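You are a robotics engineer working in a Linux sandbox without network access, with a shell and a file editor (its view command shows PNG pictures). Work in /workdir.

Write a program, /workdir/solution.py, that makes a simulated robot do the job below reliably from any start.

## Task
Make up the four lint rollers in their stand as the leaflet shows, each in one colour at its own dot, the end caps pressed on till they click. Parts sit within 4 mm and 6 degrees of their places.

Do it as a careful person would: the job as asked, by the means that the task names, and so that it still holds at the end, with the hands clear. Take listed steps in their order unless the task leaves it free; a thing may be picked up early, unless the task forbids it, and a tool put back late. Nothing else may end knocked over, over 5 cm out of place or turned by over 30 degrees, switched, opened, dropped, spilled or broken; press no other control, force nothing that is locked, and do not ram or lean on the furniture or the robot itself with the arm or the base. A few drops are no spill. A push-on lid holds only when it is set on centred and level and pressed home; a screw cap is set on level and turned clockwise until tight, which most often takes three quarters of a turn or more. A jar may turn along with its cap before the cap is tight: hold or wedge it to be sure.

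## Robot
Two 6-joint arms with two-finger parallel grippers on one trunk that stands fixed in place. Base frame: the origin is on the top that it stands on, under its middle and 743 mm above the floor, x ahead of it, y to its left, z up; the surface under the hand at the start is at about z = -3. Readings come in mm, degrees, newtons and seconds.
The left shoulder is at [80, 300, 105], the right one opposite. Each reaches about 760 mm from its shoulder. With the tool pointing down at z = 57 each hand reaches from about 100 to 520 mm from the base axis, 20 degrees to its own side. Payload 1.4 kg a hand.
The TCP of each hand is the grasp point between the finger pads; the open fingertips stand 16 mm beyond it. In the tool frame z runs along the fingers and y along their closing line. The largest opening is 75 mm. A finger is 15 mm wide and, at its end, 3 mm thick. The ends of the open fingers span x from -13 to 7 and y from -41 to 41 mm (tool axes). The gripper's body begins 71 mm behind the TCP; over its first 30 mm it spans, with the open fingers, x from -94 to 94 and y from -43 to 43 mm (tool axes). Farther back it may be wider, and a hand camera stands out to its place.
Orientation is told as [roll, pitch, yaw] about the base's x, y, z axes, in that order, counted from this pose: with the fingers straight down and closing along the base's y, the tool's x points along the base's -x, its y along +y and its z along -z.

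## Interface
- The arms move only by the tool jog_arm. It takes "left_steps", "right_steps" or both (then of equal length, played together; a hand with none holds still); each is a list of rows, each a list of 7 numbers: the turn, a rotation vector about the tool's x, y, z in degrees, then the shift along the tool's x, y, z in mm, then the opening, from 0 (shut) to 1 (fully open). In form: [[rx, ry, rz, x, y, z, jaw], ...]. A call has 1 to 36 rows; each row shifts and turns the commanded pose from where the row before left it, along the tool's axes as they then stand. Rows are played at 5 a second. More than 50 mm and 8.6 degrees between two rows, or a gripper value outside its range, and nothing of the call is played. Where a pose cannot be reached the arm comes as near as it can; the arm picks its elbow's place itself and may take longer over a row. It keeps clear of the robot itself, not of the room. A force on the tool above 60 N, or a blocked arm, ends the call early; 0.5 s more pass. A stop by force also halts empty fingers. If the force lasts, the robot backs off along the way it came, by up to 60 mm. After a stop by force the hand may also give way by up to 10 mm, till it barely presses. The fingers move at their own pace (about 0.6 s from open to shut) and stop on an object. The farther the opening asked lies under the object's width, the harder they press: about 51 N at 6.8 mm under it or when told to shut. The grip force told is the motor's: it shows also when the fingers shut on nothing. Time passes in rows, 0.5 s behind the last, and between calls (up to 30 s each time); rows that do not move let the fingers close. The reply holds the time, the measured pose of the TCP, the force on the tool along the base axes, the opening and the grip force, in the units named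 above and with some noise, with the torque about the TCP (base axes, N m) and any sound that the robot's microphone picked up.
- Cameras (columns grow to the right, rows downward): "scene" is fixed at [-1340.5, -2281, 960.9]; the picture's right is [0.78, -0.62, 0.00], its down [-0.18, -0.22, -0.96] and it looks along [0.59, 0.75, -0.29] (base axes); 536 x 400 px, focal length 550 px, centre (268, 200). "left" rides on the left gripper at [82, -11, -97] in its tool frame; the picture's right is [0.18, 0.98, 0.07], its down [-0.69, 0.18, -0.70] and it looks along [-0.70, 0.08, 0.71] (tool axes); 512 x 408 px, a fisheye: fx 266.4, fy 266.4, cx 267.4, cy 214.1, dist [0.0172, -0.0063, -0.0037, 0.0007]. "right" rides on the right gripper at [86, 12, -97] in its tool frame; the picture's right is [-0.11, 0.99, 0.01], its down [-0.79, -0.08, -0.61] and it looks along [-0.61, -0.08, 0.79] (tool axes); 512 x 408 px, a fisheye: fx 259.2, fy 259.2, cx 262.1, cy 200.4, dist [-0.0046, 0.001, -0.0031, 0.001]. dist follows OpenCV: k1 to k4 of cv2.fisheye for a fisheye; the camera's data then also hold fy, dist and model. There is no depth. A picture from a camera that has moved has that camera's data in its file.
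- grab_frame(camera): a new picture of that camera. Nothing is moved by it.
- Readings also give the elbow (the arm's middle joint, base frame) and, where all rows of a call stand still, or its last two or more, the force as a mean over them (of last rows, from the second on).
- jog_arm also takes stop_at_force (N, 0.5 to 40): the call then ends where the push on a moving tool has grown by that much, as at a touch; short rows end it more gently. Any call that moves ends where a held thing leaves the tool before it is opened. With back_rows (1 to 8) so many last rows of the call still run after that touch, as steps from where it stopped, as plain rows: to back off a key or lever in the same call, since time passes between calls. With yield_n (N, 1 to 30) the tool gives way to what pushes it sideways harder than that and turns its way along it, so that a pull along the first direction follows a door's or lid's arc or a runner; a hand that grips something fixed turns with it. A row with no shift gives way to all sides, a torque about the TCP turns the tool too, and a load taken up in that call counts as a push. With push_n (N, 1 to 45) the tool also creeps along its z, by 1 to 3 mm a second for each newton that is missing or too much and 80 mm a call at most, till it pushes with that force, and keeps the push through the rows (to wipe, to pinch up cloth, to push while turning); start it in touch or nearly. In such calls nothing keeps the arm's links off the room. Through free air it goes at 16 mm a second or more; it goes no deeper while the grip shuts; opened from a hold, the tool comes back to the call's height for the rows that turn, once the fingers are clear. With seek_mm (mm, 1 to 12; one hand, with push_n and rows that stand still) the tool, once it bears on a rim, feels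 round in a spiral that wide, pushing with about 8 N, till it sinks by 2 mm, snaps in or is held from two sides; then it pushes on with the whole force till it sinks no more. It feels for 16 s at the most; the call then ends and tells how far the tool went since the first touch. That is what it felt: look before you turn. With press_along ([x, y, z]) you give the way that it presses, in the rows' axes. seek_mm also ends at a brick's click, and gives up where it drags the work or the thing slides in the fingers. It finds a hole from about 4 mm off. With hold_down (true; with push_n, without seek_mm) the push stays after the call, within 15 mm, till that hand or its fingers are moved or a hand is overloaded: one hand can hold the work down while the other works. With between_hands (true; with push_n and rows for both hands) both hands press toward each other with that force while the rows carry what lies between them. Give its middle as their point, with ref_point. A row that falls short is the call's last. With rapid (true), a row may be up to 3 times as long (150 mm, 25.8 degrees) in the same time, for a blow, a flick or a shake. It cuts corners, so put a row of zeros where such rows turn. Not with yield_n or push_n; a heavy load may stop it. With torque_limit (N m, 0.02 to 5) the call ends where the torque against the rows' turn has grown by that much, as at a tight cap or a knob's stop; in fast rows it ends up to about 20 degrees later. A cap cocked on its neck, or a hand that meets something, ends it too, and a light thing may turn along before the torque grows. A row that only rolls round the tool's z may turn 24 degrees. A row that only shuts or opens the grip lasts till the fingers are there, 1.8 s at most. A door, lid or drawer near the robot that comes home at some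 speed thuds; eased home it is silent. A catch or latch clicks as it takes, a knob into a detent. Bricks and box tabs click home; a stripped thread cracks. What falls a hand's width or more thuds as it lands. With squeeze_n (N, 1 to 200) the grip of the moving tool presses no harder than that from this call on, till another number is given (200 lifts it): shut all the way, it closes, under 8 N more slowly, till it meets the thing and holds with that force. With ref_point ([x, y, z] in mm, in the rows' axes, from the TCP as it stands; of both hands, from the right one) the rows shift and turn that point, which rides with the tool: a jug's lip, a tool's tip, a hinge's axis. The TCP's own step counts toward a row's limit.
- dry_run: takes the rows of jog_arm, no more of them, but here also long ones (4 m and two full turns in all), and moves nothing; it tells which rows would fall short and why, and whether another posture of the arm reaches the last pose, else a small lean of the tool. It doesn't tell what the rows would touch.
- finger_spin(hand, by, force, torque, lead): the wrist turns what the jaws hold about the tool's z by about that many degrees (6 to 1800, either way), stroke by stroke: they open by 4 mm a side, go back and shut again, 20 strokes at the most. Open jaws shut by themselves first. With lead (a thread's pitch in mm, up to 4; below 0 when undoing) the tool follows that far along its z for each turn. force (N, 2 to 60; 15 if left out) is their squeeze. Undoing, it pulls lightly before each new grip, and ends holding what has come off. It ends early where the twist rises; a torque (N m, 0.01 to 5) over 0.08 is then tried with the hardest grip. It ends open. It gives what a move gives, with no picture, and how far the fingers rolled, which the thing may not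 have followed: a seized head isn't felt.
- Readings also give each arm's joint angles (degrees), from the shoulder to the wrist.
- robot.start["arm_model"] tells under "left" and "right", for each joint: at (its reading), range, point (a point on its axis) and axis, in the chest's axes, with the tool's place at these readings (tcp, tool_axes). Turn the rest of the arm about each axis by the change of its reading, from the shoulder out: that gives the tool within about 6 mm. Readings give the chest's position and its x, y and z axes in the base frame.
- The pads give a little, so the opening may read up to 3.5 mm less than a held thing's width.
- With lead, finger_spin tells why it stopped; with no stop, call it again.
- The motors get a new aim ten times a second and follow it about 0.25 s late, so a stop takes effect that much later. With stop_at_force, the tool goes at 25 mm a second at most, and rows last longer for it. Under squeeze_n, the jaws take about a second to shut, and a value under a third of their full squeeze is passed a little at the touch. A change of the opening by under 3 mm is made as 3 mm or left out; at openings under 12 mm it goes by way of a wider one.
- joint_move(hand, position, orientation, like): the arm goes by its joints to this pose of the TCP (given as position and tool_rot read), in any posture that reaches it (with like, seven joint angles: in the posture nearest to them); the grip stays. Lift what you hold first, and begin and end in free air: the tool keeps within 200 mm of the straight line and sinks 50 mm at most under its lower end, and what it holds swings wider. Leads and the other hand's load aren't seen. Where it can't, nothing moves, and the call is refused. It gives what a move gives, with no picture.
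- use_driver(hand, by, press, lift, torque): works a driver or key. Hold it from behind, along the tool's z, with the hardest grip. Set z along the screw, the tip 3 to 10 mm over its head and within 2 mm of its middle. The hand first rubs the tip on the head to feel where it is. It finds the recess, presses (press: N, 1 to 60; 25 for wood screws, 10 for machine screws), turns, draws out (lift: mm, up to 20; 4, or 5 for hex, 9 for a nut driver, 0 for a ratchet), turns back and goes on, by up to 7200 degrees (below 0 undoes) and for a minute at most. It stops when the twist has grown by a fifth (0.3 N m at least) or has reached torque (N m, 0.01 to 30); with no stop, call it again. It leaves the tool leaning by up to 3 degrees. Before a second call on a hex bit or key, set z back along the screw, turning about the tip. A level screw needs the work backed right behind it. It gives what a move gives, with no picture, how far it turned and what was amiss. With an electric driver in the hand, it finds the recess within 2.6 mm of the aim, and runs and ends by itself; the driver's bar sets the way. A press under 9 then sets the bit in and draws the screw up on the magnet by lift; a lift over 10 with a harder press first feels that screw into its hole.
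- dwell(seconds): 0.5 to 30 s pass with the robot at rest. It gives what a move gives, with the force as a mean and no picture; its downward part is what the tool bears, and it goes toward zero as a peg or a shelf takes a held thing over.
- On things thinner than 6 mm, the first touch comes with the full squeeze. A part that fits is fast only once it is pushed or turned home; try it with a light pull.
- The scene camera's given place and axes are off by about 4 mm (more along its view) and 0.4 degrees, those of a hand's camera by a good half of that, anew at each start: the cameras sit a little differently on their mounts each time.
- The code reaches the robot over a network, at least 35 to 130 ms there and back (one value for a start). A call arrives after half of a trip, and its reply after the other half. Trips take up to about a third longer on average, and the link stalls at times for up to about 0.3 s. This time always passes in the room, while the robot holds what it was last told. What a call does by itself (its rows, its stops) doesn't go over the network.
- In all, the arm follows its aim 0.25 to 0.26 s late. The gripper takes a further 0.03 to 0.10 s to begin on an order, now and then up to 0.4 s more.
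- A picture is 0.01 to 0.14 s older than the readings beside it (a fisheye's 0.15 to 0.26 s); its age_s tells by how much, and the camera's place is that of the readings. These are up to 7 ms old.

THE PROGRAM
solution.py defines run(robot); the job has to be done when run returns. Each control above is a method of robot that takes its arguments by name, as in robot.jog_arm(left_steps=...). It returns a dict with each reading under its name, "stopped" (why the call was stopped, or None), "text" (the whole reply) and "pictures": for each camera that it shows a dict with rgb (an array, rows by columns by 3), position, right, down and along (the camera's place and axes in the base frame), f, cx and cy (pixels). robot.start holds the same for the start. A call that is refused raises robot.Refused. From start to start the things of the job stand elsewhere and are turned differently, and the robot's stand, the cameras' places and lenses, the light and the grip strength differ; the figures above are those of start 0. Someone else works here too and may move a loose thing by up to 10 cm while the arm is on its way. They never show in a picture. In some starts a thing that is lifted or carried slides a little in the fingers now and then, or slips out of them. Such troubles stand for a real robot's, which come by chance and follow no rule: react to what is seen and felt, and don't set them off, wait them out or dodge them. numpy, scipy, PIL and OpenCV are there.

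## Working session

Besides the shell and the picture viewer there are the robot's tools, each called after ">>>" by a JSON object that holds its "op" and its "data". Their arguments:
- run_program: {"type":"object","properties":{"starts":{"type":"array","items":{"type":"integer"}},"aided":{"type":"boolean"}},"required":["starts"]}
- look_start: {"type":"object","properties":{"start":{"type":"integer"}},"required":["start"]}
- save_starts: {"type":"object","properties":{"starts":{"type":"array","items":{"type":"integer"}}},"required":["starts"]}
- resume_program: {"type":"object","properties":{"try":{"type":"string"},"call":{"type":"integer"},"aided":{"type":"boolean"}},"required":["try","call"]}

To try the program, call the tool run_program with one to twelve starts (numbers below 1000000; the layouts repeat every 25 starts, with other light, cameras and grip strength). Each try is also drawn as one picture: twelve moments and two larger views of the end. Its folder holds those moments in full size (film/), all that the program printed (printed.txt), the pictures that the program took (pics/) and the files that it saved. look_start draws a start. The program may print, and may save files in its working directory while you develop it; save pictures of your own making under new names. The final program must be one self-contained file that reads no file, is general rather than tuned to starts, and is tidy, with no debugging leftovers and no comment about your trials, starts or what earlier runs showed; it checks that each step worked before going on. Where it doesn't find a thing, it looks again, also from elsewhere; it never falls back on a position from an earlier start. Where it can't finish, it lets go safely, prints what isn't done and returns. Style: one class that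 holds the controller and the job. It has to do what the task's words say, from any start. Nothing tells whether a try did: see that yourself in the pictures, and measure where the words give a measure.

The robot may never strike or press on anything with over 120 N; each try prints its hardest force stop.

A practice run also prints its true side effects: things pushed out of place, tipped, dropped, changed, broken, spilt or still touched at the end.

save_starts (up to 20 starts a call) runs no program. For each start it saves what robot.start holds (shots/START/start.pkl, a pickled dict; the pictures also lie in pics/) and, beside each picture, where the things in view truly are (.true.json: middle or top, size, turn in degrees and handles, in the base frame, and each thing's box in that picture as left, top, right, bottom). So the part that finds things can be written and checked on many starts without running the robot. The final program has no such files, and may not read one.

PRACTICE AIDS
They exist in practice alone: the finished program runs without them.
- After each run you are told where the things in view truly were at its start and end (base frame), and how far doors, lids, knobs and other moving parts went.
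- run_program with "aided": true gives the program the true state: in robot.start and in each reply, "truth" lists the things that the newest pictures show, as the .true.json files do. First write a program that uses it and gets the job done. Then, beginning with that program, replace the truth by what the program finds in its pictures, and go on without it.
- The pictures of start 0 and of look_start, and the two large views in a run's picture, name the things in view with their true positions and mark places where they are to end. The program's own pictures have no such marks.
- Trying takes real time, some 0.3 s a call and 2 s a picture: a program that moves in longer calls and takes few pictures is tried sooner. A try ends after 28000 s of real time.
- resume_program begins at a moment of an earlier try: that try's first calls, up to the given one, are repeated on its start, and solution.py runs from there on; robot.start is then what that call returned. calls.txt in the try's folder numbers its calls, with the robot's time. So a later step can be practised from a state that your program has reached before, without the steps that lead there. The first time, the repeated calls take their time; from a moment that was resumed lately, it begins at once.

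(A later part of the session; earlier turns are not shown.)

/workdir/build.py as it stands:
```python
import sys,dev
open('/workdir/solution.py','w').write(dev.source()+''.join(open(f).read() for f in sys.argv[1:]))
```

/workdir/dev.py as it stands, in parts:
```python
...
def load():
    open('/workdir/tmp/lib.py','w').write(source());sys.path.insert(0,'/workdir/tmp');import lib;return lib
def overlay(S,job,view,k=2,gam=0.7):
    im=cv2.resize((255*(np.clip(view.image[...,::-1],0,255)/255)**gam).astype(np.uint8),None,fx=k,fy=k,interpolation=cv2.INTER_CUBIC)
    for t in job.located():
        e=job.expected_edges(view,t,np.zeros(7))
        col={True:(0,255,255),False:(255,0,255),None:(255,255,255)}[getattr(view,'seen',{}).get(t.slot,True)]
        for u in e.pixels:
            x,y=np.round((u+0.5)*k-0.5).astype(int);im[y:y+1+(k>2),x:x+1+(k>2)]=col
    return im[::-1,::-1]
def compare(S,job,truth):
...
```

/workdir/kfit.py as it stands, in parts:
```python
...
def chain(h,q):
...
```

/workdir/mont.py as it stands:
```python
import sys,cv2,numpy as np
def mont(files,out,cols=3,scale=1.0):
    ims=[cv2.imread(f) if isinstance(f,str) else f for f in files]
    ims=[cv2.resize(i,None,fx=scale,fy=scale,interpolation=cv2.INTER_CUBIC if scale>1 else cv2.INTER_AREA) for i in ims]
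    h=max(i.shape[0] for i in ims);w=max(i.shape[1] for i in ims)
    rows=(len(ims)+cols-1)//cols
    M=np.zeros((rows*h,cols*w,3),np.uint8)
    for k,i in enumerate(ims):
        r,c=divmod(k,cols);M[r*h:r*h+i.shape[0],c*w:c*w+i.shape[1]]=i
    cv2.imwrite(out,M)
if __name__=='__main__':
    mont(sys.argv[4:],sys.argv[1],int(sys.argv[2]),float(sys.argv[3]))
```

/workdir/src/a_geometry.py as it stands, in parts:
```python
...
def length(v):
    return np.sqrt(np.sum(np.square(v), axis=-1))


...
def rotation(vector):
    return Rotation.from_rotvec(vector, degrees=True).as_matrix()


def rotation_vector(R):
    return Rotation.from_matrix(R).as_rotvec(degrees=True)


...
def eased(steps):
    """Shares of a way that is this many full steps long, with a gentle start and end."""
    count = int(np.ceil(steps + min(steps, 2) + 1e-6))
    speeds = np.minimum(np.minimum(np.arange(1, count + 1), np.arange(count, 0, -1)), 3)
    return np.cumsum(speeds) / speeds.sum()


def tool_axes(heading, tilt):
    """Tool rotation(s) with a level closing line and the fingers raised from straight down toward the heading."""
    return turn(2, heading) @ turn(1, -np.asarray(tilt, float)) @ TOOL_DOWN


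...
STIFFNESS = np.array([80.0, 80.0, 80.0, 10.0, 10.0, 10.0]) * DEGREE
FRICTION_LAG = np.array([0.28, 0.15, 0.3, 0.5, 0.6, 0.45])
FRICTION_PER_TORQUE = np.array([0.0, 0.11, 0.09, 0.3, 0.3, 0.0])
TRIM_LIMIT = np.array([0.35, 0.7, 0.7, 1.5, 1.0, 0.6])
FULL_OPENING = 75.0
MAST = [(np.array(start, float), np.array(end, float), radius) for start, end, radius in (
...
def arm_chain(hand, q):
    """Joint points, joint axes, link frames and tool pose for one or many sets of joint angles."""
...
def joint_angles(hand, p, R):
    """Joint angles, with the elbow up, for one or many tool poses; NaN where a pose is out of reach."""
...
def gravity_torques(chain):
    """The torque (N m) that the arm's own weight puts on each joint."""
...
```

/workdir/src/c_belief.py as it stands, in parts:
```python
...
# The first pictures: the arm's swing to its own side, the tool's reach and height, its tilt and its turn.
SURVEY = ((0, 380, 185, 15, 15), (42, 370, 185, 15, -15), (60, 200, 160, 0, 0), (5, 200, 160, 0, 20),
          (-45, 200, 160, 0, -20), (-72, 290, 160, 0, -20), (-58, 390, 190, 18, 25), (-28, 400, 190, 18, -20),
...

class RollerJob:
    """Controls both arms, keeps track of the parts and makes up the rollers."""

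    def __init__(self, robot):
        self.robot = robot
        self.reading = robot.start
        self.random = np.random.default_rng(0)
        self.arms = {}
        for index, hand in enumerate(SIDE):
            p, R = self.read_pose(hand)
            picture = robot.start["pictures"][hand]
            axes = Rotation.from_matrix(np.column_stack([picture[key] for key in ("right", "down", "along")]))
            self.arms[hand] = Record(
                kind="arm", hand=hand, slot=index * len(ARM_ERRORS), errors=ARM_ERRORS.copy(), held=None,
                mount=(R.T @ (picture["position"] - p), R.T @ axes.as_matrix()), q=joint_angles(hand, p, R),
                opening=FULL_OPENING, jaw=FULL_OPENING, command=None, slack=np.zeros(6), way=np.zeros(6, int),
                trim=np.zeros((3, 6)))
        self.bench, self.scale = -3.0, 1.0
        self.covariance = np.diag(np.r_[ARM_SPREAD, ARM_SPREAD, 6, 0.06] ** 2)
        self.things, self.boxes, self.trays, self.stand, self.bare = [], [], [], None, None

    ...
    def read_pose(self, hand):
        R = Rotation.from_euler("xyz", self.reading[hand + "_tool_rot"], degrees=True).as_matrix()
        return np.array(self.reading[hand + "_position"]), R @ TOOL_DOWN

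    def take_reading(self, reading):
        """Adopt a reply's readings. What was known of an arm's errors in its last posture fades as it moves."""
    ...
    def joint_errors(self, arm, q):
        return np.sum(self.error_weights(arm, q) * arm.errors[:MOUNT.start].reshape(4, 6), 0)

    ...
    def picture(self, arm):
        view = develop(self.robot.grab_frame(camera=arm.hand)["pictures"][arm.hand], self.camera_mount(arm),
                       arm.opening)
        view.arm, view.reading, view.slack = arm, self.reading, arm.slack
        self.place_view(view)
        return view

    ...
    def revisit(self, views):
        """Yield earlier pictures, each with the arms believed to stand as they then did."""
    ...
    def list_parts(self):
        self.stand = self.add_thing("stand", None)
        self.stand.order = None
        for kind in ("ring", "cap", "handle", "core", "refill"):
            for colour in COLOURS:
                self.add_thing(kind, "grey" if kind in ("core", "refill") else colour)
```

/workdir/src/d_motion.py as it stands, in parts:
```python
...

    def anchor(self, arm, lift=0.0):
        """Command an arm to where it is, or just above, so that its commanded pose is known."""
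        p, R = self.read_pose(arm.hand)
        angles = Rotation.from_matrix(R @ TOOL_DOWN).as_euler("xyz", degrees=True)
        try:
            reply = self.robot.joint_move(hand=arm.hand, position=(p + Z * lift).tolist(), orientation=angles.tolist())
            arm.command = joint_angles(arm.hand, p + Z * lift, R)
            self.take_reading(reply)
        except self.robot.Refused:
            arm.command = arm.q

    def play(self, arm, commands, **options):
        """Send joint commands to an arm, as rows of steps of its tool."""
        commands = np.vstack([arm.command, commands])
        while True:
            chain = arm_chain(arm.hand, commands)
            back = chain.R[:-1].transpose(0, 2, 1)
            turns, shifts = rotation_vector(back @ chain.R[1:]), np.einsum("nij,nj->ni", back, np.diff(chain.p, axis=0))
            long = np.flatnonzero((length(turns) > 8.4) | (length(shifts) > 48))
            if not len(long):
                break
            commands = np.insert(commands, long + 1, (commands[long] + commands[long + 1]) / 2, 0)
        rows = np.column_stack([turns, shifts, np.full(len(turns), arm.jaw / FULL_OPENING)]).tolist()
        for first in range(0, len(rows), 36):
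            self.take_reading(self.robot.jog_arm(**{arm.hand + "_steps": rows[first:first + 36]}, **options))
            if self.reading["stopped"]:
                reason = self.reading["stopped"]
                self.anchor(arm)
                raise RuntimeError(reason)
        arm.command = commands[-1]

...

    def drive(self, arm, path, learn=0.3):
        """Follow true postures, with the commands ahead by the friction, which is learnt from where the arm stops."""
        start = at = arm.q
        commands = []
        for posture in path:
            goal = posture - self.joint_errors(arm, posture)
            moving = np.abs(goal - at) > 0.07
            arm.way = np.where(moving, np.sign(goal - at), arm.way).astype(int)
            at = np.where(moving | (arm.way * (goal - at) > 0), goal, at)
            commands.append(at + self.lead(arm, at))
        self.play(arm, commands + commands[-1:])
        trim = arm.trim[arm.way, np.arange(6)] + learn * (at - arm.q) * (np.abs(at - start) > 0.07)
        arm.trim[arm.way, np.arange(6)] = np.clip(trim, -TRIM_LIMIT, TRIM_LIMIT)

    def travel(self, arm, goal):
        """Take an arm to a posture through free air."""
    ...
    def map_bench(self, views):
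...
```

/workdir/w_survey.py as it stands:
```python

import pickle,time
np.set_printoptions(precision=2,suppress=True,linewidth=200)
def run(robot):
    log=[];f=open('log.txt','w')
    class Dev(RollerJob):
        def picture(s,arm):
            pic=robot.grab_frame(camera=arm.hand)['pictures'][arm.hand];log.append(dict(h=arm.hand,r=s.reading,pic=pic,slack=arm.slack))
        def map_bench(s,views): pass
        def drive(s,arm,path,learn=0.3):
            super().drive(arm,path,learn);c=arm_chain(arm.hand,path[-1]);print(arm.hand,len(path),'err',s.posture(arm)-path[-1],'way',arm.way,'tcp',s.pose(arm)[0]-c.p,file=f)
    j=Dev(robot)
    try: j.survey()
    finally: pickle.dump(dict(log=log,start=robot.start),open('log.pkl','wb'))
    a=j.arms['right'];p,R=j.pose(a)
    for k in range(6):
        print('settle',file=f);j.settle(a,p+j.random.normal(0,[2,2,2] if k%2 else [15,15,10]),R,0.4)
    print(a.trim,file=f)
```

```bash
cd /workdir && cat runs/011_start0/log.txt | tr -s ' '
```

```text
ramp0 cmd0 [ 0.57 -0.11 0.11 -0.1 0.09 -0.04] end [ 1.3 -0.05 0.05 -0.02 -0.1 -0. ]
[ 0 4 19 47 47 51 51 49 50 52 61 61 70 93 94 94 97 104 119 120 133 135 135 135 135 130]
[ 0 2 11 31 31 33 33 32 34 35 42 42 49 64 64 64 66 69 83 85 92 93 93 93 93 92]
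ramp1 cmd0 [-0.04 0.42 0.08 -0.05 -0.12 0.02] end [-0.02 1.16 -0.02 -0. -0. -0.02]
[ -1 1 12 13 13 12 13 13 13 13 54 73 83 84 84 84 84 82 82 106 106 120 115 117 115 116]
[ 3 3 11 12 12 12 12 12 13 13 43 51 63 62 62 62 63 61 61 74 74 83 81 82 81 81]
ramp2 cmd0 [ 0.16 -0.03 1.39 0.04 0.08 0.08] end [ 0.3 -0.02 1.62 -0.02 0.22 0.11]
[ -2 0 1 1 1 52 52 52 65 87 88 88 117 117 117 118 132 132 132 132 140 150 150 162 163 162]
[ 0 0 2 2 2 38 39 39 46 61 61 61 76 76 76 77 95 95 95 95 97 100 100 111 111 111]
ramp3 cmd0 [ 0.07 -0.03 0.07 1.06 0.1 0.13] end [ 0.02 -0. -0.02 1.15 0.01 0.03]
[ 9 9 9 10 8 74 69 69 69 72 72 72 72 72 72 72 72 115 115 115 115 115 115 115 115 115]
[ 6 6 6 6 6 29 32 32 32 32 32 32 32 32 32 32 32 47 47 47 48 48 48 48 48 47]
ramp4 cmd0 [-0.1 0.02 -0.09 0.09 0.21 -0.08] end [ 0.07 0.07 -0.12 0.07 0.81 -0.08]
[-2 -2 -2 -2 -1 -1 -1 5 5 1 1 17 76 75 73 87 86 84 85 80 82 82 82 82 84 81]
[ 1 1 1 1 1 1 1 6 6 10 10 8 14 14 16 16 17 18 17 21 19 19 19 19 18 20]
```

```bash
cd /workdir && cat > w_fr.py <<'EOF'

import pickle,time
np.set_printoptions(precision=2,suppress=True,linewidth=250)
def run(robot):
    f=open('log.txt','w');j=RollerJob(robot);a=j.arms['right'];j.anchor(a,25)
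    j.travel(a,joint_angles('right',np.array([400,-100,270.]),tool_axes(20,50)))
    out={};q0=a.q.copy();d=np.array([1,-1,1,-1,1,1.]);band=np.array([.3,.4,.85,.8,.5,.5])
    prof={'jump':[1],'eased':list(eased(2.0)),'slow':list(np.linspace(0,1,9)[1:]),'tail':[.4,.7,.85,.93,.97,1]}
    for name,sh in prof.items():
        L=[]
        for k in range(16):
            g=q0+d*0.06*k;back=g-d*(band+0.8)
            j.play(a,[back,back]+[g+d*(band-0.8*(1-s)) for s in sh]+[g+d*band])
            L.append([g,a.q,np.r_[j.read_pose('right')[0]-arm_chain('right',g).p,0,0,0]])
        L=np.array(L);out[name]=L;e=(L[:,1]-L[:,0])*d
        print(name,'mean',e.mean(0),'sd',e.std(0),'tcp sd',L[:,2,:3].std(0),file=f)
        if name in('jump','tail'): print((100*e.T[:5]).round().astype(int),file=f)
    L=[]
    for k in range(8):
        j.play(a,[back,back]+[g+d*band]*2);L.append(np.r_[a.q,j.read_pose('right')[0]])
    print('repeat sd',np.std(L,0),file=f)
    for n in (10,24):
        L=[]
        for k in range(10):
            g=q0+d*0.1*k
            j.play(a,[g+d*(band*1.5+0.5)*(1-0.8*i/n)*(-1)**i for i in range(n)]+[g]);L.append(np.r_[a.q-g,j.read_pose('right')[0]-arm_chain('right',g).p])
        print('dither',n,np.mean(L,0),np.std(L,0),file=f)
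    pickle.dump(out,open('log.pkl','wb'))
EOF
python build.py w_fr.py
```

```text
(no output)
```

>>> {"op": "run_program", "data": {"starts": [0], "aided": true}}

```text
start 0: the program ran to its end; ended at 242 s after 94 calls; force stops 0; side effects: none; picture: runs/012_start0/film.png
truly, at the start (base frame, mm): roller stand middle [207.0, -141.0, 19.0], turned -95.0 degrees; orange roller handle middle [309.0, -474.0, 24.0], turned -83.0 degrees; orange guard ring middle [286.0, -288.0, 3.0], turned -103.0 degrees; roller core middle [160.0, 175.0, 50.0], turned -33.0 degrees; sticky refill middle [407.0, 65.0, 50.0], turned -91.0 degrees; blue roller handle middle [295.0, -365.0, 24.0], turned -83.0 degrees; blue guard ring middle [304.0, -89.0, 3.0], turned -88.0 degrees; roller core middle [45.0, -92.0, 50.0], turned -146.0 degrees; sticky refill middle [330.0, 124.0, 50.0], turned -27.0 degrees; green roller handle middle [317.0, -530.0, 24.0], turned -82.0 degrees; green guard ring middle [329.0, -20.0, 3.0], turned -76.0 degrees; roller core middle [348.0, 273.0, 50.0], turned -107.0 degrees; sticky refill middle [560.0, 207.0, 50.0], turned 123.0 degrees; red roller handle middle [302.0, -420.0, 24.0], turned -83.0 degrees; red guard ring middle [339.0, -188.0, 3.0], turned 18.0 degrees; roller core middle [268.0, 118.0, 50.0], turned -21.0 degrees
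truly, at the end (base frame, mm): roller stand middle [207.0, -141.0, 19.0], turned -95.0 degrees; orange roller handle middle [309.0, -474.0, 24.0], turned -83.0 degrees; orange guard ring middle [286.0, -288.0, 3.0], turned -103.0 degrees; roller core middle [160.0, 175.0, 50.0], turned -33.0 degrees; sticky refill middle [407.0, 65.0, 50.0], turned -91.0 degrees; blue roller handle middle [295.0, -365.0, 24.0], turned -83.0 degrees; roller core middle [45.0, -92.0, 50.0], turned -146.0 degrees; sticky refill middle [330.0, 124.0, 50.0], turned -27.0 degrees; green roller handle middle [317.0, -530.0, 24.0], turned -82.0 degrees; roller core middle [348.0, 273.0, 50.0], turned -107.0 degrees; sticky refill middle [560.0, 207.0, 50.0], turned 123.0 degrees; red roller handle middle [302.0, -420.0, 24.0], turned -83.0 degrees; red guard ring middle [339.0, -188.0, 3.0], turned 18.0 degrees; roller core middle [268.0, 118.0, 50.0], turned -21.0 degrees; sticky refill middle [408.0, 174.0, 50.0], turned -43.0 degrees; orange end cap middle [415.0, -99.0, 6.0], turned -147.0 degrees
```

```bash
cd /workdir && cat runs/012_start0/log.txt | tr -s ' '
```

```text
jump mean [-0.09 -0.51 0.03 -0.18 -0.2 -0.19] sd [0.16 0.11 0.31 0.26 0.16 0.11] tcp sd [0.46 0.69 1.24]
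[[-23 -33 -18 -31 14 24 0 4 -20 -6 -12 -15 -21 -18 13 4]
 [-30 -35 -38 -46 -59 -56 -60 -57 -64 -51 -38 -46 -56 -63 -70 -49]
 [ 24 14 10 -5 11 37 4 -11 7 17 62 14 -9 -36 -85 0]
 [ 6 8 -4 -15 -20 5 -17 -54 -22 -12 23 -2 -20 -57 -81 -22]
 [-23 -43 -18 -34 5 10 -15 0 -28 -18 -20 -25 -45 -39 -7 -14]]
eased mean [ 0.07 -0.45 0.17 -0.06 -0.1 -0.13] sd [0.14 0.11 0.3 0.22 0.16 0.1 ] tcp sd [0.52 0.83 1.53]
slow mean [-0.29 -1.12 -0.56 -0.22 -0.4 -0.23] sd [0.37 0.36 0.44 0.2 0.37 0.15] tcp sd [2.04 0.65 1.08]
tail mean [-1.07 -1.75 -0.91 -0.11 -1.18 -0.57] sd [0.09 0.12 0.27 0.22 0.11 0.12] tcp sd [0.33 0.45 0.91]
[[ -99 -108 -103 -107 -100 -94 -104 -110 -97 -100 -124 -104 -118 -108 -127 -107]
 [-184 -185 -186 -184 -190 -190 -169 -170 -188 -160 -170 -173 -174 -165 -169 -144]
 [-149 -99 -98 -120 -90 -127 -92 -97 -117 -57 -83 -53 -82 -75 -81 -42]
 [ -51 -27 -2 -42 -12 -46 -8 -9 -31 17 -3 -2 -3 10 3 27]
 [-107 -119 -112 -115 -121 -122 -121 -114 -99 -112 -136 -101 -123 -131 -142 -116]]
repeat sd [0.08 0.03 0.28 0.16 0.12 0.08 0.36 0.45 1.44]
dither 10 [-0.96 1.03 -0.21 -0.49 -0.93 -0.31 6.35 -0.84 -4.2 ] [0.09 0.19 0.14 0.09 0.16 0.16 0.26 0.4 1.99]
dither 24 [-0.97 0.94 -0.08 -0.48 -0.94 -0.32 5.92 -1.11 -4.53] [0.11 0.16 0.31 0.11 0.14 0.1 0.56 0.58 2.23]
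```

```bash
cd /workdir && python -c "
from dev import *
o=pickle.load(open('runs/012_start0/log.pkl','rb'))
for n in o: print(n);print((o[n][:,2,:3].T*10).round().astype(int))
" | tr -s ' '; sed -n '38,44p' runs/012_start0/calls.txt | cut -c1-400
```

```text
jump
[[ 11 15 11 14 3 3 8 0 13 7 9 11 12 7 2 3]
 [ -5 -4 -3 -6 11 18 10 2 -1 4 0 1 4 1 13 10]
 [-35 -32 -33 -32 -51 -60 -47 -44 -53 -49 -61 -41 -36 -33 -10 -38]]
eased
[[ -3 1 5 -4 5 16 4 1 3 6 1 -1 6 7 -3 13]
 [ 4 1 -8 4 5 6 15 7 13 15 13 23 13 13 27 14]
 [-37 -20 -28 -49 -67 -45 -43 -43 -57 -8 -46 -65 -38 -37 -61 -46]]
slow
[[ -4 14 16 16 18 23 21 35 36 40 40 51 54 58 60 75]
 [ 26 22 19 16 8 7 15 4 7 6 10 11 9 4 4 9]
 [-18 -49 -30 -54 -45 -56 -58 -42 -41 -45 -30 -57 -36 -39 -35 -35]]
tail
[[ 73 75 81 73 75 70 74 78 76 73 79 73 80 76 81 71]
 [ 0 -5 1 -5 5 5 -1 -7 -1 -1 -9 -8 -8 0 -9 -4]
 [-37 -65 -59 -54 -70 -54 -54 -51 -55 -65 -59 -81 -62 -58 -59 -61]]
38 73.5 s jog_arm
39 76.3 s jog_arm
40 79.1 s jog_arm
41 81.9 s jog_arm
42 84.7 s jog_arm
43 87.5 s jog_arm
44 90.5 s jog_arm
```

```bash
cd /workdir && cat > tmp/k.py <<'EOF'
import sys;sys.path.insert(0,'/workdir')
from dev import *
S=load()
o=pickle.load(open('runs/012_start0/log.pkl','rb'))
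q0=o['jump'][0,0];d=np.array([1,-1,1,-1,1,1.]);band=np.array([.3,.4,.85,.8,.5,.5])
prof={'jump':[1],'eased':list(S.eased(2.0)),'slow':list(np.linspace(0,1,9)[1:]),'tail':[.4,.7,.85,.93,.97,1]}
obs=np.array([np.r_[L[2,:3],S.rotation_vector(S.arm_chain('right',L[1]).R@S.arm_chain('right',L[0]).R.T)] for n in prof for L in o[n]])
print('obs');print(obs.reshape(8,8,6).mean(1))
for um,ud in ((.1,.1),(.1,.0573),(.1,.01),(1e-6,1e-6),(.2,.2),(.5,.5),(1,.573)):
    c=q0;ch=S.arm_chain('right',c);p,R=ch.p,ch.R;E=[]
    for name,sh in prof.items():
        for k in range(16):
            g=q0+d*0.06*k;back=g-d*(band+0.8)
            for n in [back,back]+[g+d*(band-0.8*(1-s)) for s in sh]+[g+d*band]:
                a,b=S.arm_chain('right',c),S.arm_chain('right',n);c=n
                p=p+R@(np.round(a.R.T@(b.p-a.p)/um)*um);R=R@S.rotation(np.round(S.rotation_vector(a.R.T@b.R)/ud)*ud)
            E.append(np.r_[p-b.p,S.rotation_vector(R@b.R.T)])
    print(um,ud,(obs-E).std(0),E[-1])
EOF
python tmp/k.py
```

```text
obs
[[ 0.82  0.28 -4.18 -0.41  0.59  0.12]
 [ 0.8   0.4  -4.02 -0.48  0.64  0.26]
 [ 0.32  0.42 -4.16 -0.45  0.57  0.15]
 [ 0.4   1.64 -4.48 -0.4   0.57  0.3 ]
 [ 1.74  1.46 -4.41 -0.5   0.64  0.19]
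 [ 5.17  0.75 -3.98 -0.28  0.8   0.13]
 [ 7.49 -0.09 -5.56 -0.3   1.09  0.2 ]
 [ 7.61 -0.5  -6.25 -0.31  1.03  0.2 ]]
0.1 0.1 [0.51 0.56 1.26 1.67 2.36 0.6 ] [ 6.91 -1.46 -1.49  3.38  7.13  0.11]
0.1 0.0573 [0.5  0.55 1.28 0.49 0.56 0.29] [ 7.02 -1.26 -1.44  0.96  1.67 -0.2 ]
0.1 0.01 [0.49 0.55 1.29 0.15 0.15 0.11] [ 6.94 -1.25 -1.33  0.27  0.27 -0.04]
1e-06 1e-06 [3.06 0.88 1.42 0.16 0.24 0.11] [-0. -0.  0.  0.  0. -0.]
0.2 0.2 [7.3  2.87 1.77 0.61 7.45 1.96] [-11.78  -6.41  -3.76   0.03 -18.12   5.06]
0.5 0.5 [19.6   4.7   3.09  2.12  3.97  0.35] [-47.06  12.64   1.39  -6.06  11.01   1.63]
1 0.573 [25.34 16.86 15.48  8.65  4.57  4.72] [ 70.27 -39.37 -46.94 -24.17  15.16  10.75]
```

```bash
cd /workdir && export OMP_NUM_THREADS=1 && cat > ed.py <<'EOF'
import re
def sub(f,a,b,n=1):
    p='/workdir/src/'+f;s=open(p).read();assert s.count(a)>=1,(f,a);assert n==0 or s.count(a)==n,(f,a,s.count(a));open(p,'w').write(s.replace(a,b))
def fn(f,name,new):
    p='/workdir/src/'+f;s=open(p).read()
    m=re.search(r'^( *)(@staticmethod\n *)?def '+name+r'\(.*\n((\1 +.*)?\n)*',s,re.M);assert m,name
    old=m.group(0);tail=old[len(old.rstrip('\n')):]
    open(p,'w').write(s.replace(old,new.strip('\n')+tail if new else ''))
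EOF
python - <<'EOF'
from ed import *
D='d_motion.py'
fn(D,'anchor','''
    def anchor(self, arm, lift=0.0):
        """Command an arm to where it is, or just above, so that its commanded pose is known."""
        p, R = self.read_pose(arm.hand)
        try:
            self.take_reading(self.robot.joint_move(hand=arm.hand, position=(p + Z * lift).tolist(),
                                                    orientation=self.reading[arm.hand + "_tool_rot"]))
            p = p + Z * lift
        except self.robot.Refused:
            pass
        arm.aim, arm.command = (p, R), joint_angles(arm.hand, p, R)
''')
fn(D,'play','''
    def play(self, arm, commands, **options):
        """Send joint commands to an arm, as rows of steps of its tool that are rounded as the robot rounds them."""
        waiting, rows = list(commands), []
        while waiting:
            (p, R), chain = arm.aim, arm_chain(arm.hand, waiting[0])
            swing, shift = rotation_vector(R.T @ chain.R).round(2), ((chain.p - p) @ R).round(1)
            if length(swing) > 8.4 or length(shift) > 48:
                waiting.insert(0, (arm.command + waiting[0]) / 2)
            else:
                rows.append(np.r_[swing, shift, arm.jaw / FULL_OPENING].tolist())
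                arm.aim, arm.command = (p + R @ shift, R @ rotation(swing)), waiting.pop(0)
        for first in range(0, len(rows), 36):
            self.take_reading(self.robot.jog_arm(**{arm.hand + "_steps": rows[first:first + 36]}, **options))
            if self.reading["stopped"]:
                reason = self.reading["stopped"]
                self.anchor(arm)
                raise RuntimeError(reason)
''')
fn(D,'lead','')
fn(D,'drive','''
    def drive(self, arm, path, learn=0.3):
        """Follow true postures, with the commands ahead by the joints' lag, which is learnt from where they stop."""
        at, way, commands = arm.q, np.zeros(6), []
        for posture in path:
            goal = posture - self.joint_errors(arm, posture)
            way = np.where(np.abs(goal - at) > 0.12, np.sign(goal - at), way)
            at = np.where(way * (goal - at) > 0, goal, at)
            load = gravity_torques(arm_chain(arm.hand, at)) * LAG_PER_TORQUE
            causes = np.array([way * (FRICTION_LAG + np.abs(load)), load, FRICTION_LAG / 2])
            commands.append(at + np.sum(arm.lag * causes, 0))
        self.play(arm, commands + commands[-1:])
        miss = np.clip(at - arm.q, -1, 1) * np.abs(way)
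        arm.lag = np.clip(arm.lag + learn * miss * causes / np.sum(causes ** 2, 0), [[0.3], [-3], [-3]], 3)
''')
A='a_geometry.py'
sub(A,'''FRICTION_LAG = np.array([0.28, 0.15, 0.3, 0.5, 0.6, 0.45])
FRICTION_PER_TORQUE = np.array([0.0, 0.11, 0.09, 0.3, 0.3, 0.0])
TRIM_LIMIT = np.array([0.35, 0.7, 0.7, 1.5, 1.0, 0.6])
''','''FRICTION_LAG = np.array([0.28, 0.15, 0.25, 0.5, 0.55, 0.45])
LAG_PER_TORQUE = np.array([0.0, 0.11, 0.1, 0.35, 0.35, 0.35])
''')
sub('c_belief.py',"command=None, slack=np.zeros(6), way=np.zeros(6, int),\n                trim=np.zeros((3, 6)))","aim=None, command=None, slack=np.zeros(6),\n                lag=np.outer([1.0, 0, 0], np.ones(6)))")
EOF
cat > t1.py <<'EOF'
from dev import *
from mont import mont
S=load()
def setup(d,step=1,n=20):
    L=pickle.load(open(d+'/log.pkl','rb'))
    rb=types.SimpleNamespace(start=L['start']);job=S.RollerJob(rb);job.list_parts();views=[]
    for v in L['log'][::step][:n]:
        job.take_reading(v['r']);rb.grab_frame=lambda camera:{'pictures':{camera:v['pic']}}
        if 'slack' in v: job.arms[v['h']].slack=v['slack']
        views.append(job.picture(job.arms[v['h']]))
    return L,job,views
if __name__=='__main__':
  for d in sys.argv[1:]:
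    t=time.time();L,job,views=setup(d)
    job.map_bench(views);print(d,'%.0fs bench %.1f scale %.3f'%(time.time()-t,job.bench,job.scale),[(x.kind,x.colour) for x in job.things if not x.rest])
    e=np.array([d for n,d in compare(S,job,L['start']['truth'])]);ok=abs(e).max(1)<20
    print('  err mean',e[ok].mean(0),'sd',e[ok].std(0),'missed',[t['centre'] for t,k in zip(L['start']['truth'],ok) if not k])
    print('  boxes',*[np.r_[(b[0]-b[1]@(b[2]*[1,1,1]))[:2],(b[0]-b[1]@(b[2]*[1,-1,1]))[:2]].astype(int) for b in job.boxes])
  mont([overlay(S,job,v,1) for v in job.revisit(views)],'tmp/a.png',5,0.78)
EOF
python t1.py runs/009_start0 runs/009_start4
```

```text
runs/009_start0 16s bench -5.1 scale 1.037 [('stand', None), ('core', 'grey')]
  err mean [-2.21  6.56 -2.43] sd [6.01 2.95 1.24] missed [[207.0, -141.0, 19.0], [160.0, 175.0, 50.0]]
  boxes [ 449 -400  471   31] [ 616 -939  714  653]
runs/009_start4 6s bench -3.3 scale 0.960 []
  err mean [-4.25  6.11 -0.45] sd [2.08 1.7  0.97] missed [[223.0, 155.0, 2.0]]
  boxes [ 479 -926  494 -638] [ 507 -387  530   40] [ 691 -643  770  650]
```

View /workdir/tmp/a.png

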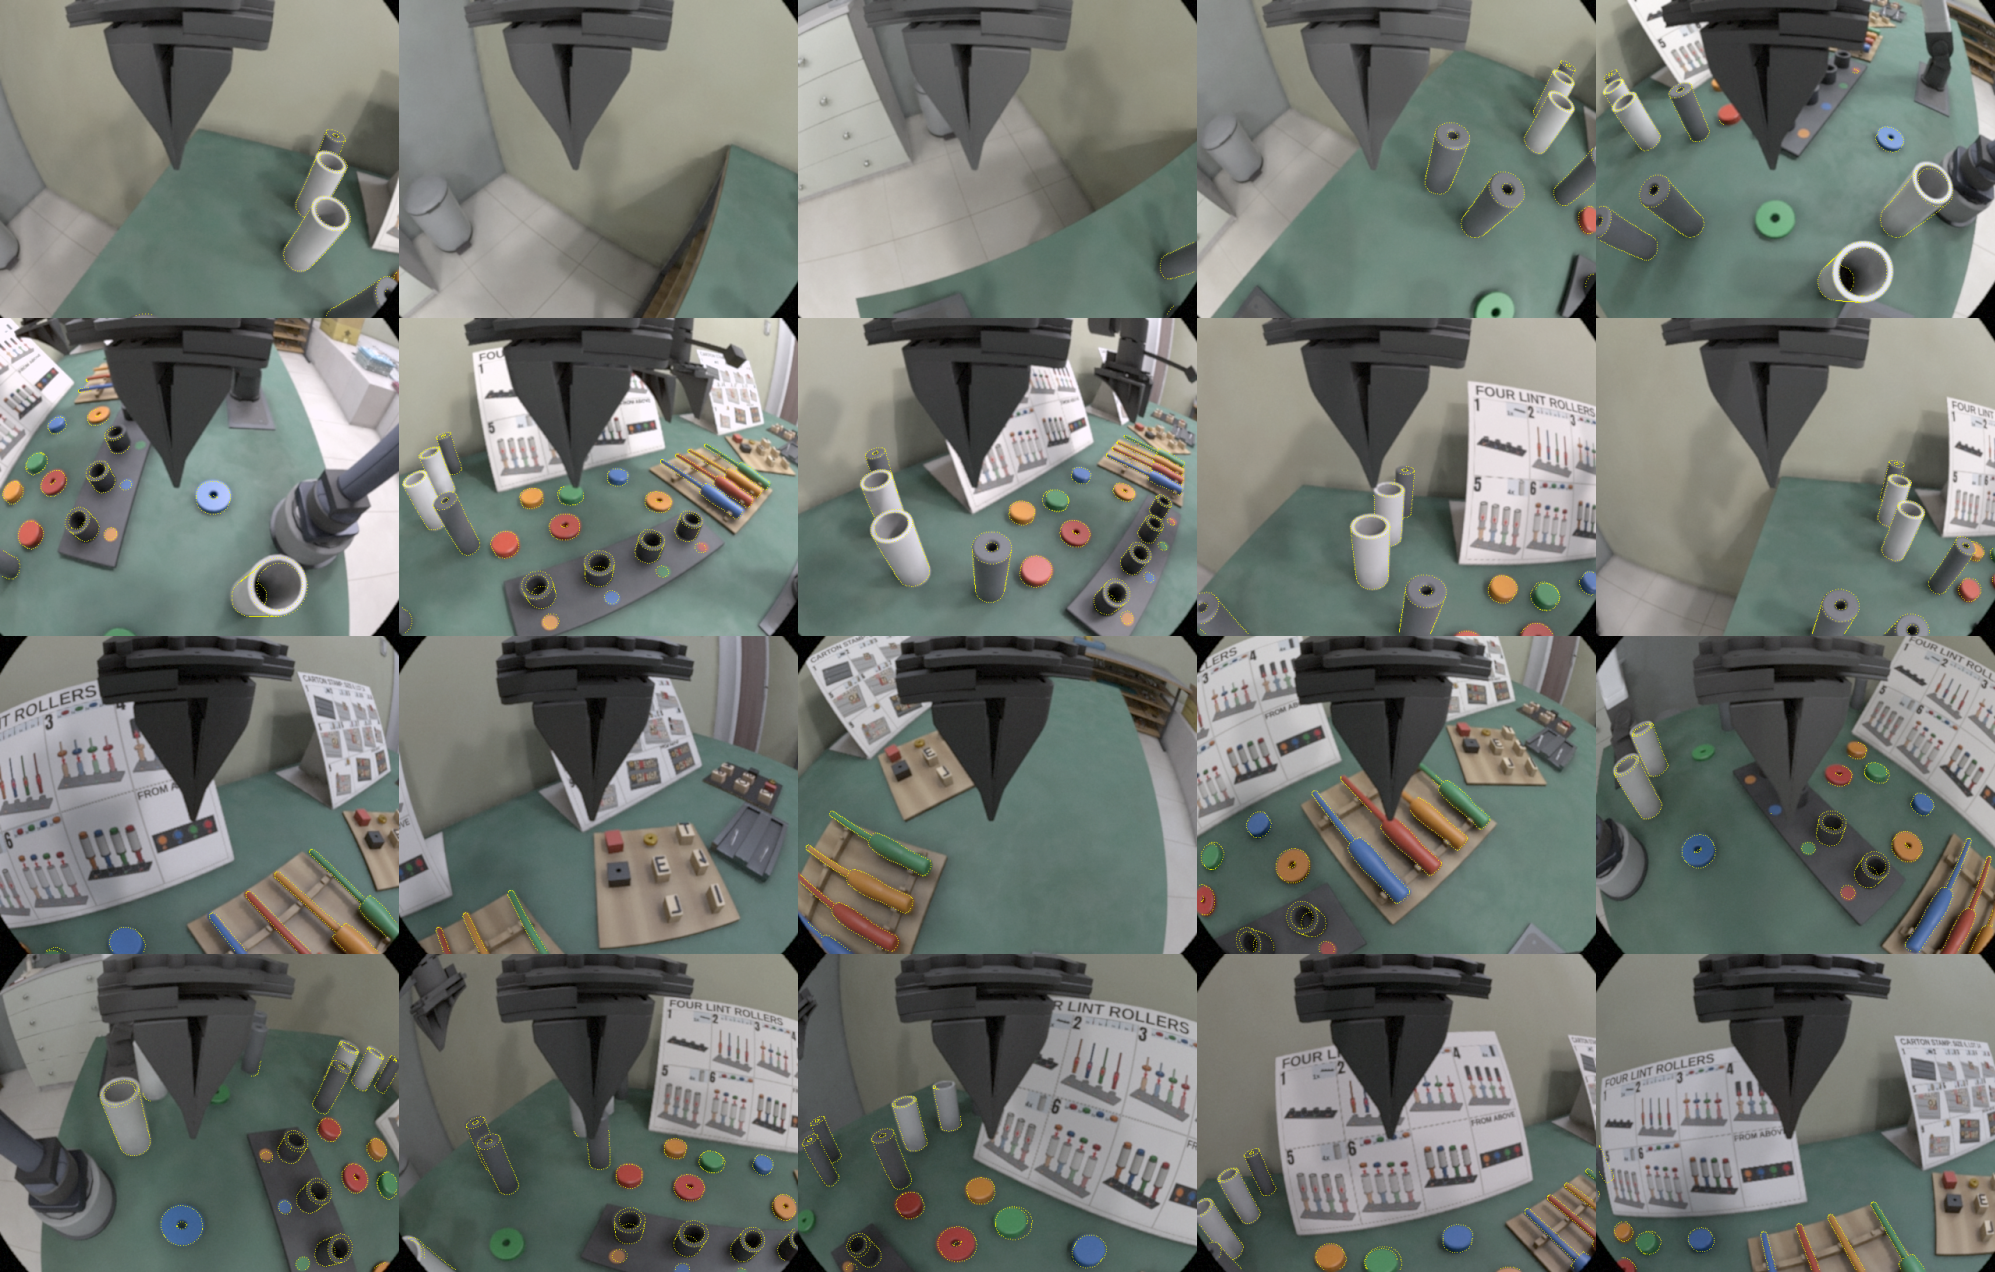

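```bash
cd /workdir && python - <<'EOF'
s=open('src/c_belief.py').read()
a=s.index('SURVEY = ');b=s.index('\n\nclass RollerJob')
s=s[:a]+'''SURVEY = ((0, 310, 160, 0, 15), (33, 290, 160, 0, -20), (35, 185, 160, 0, 5), (-3, 175, 160, 0, 15),
          (-42, 175, 160, 0, 0), (-72, 200, 160, 0, -10), (-70, 300, 160, 0, -15), (-58, 370, 165, 5, 25),
          (-38, 280, 160, 0, -15), (-30, 270, 225, 22, 10), (-24, 380, 170, 8, 20))
'''+s[b:]
open('src/c_belief.py','w').write(s)
s=open('w_survey.py').read()
open('w_survey.py','w').write(s.replace('range(6)','range(2)').replace('print(a.trim','print(a.lag'))
EOF
sed -i 's/n=20/n=22/' t1.py; python build.py w_survey.py
```

```text
(no output)
```

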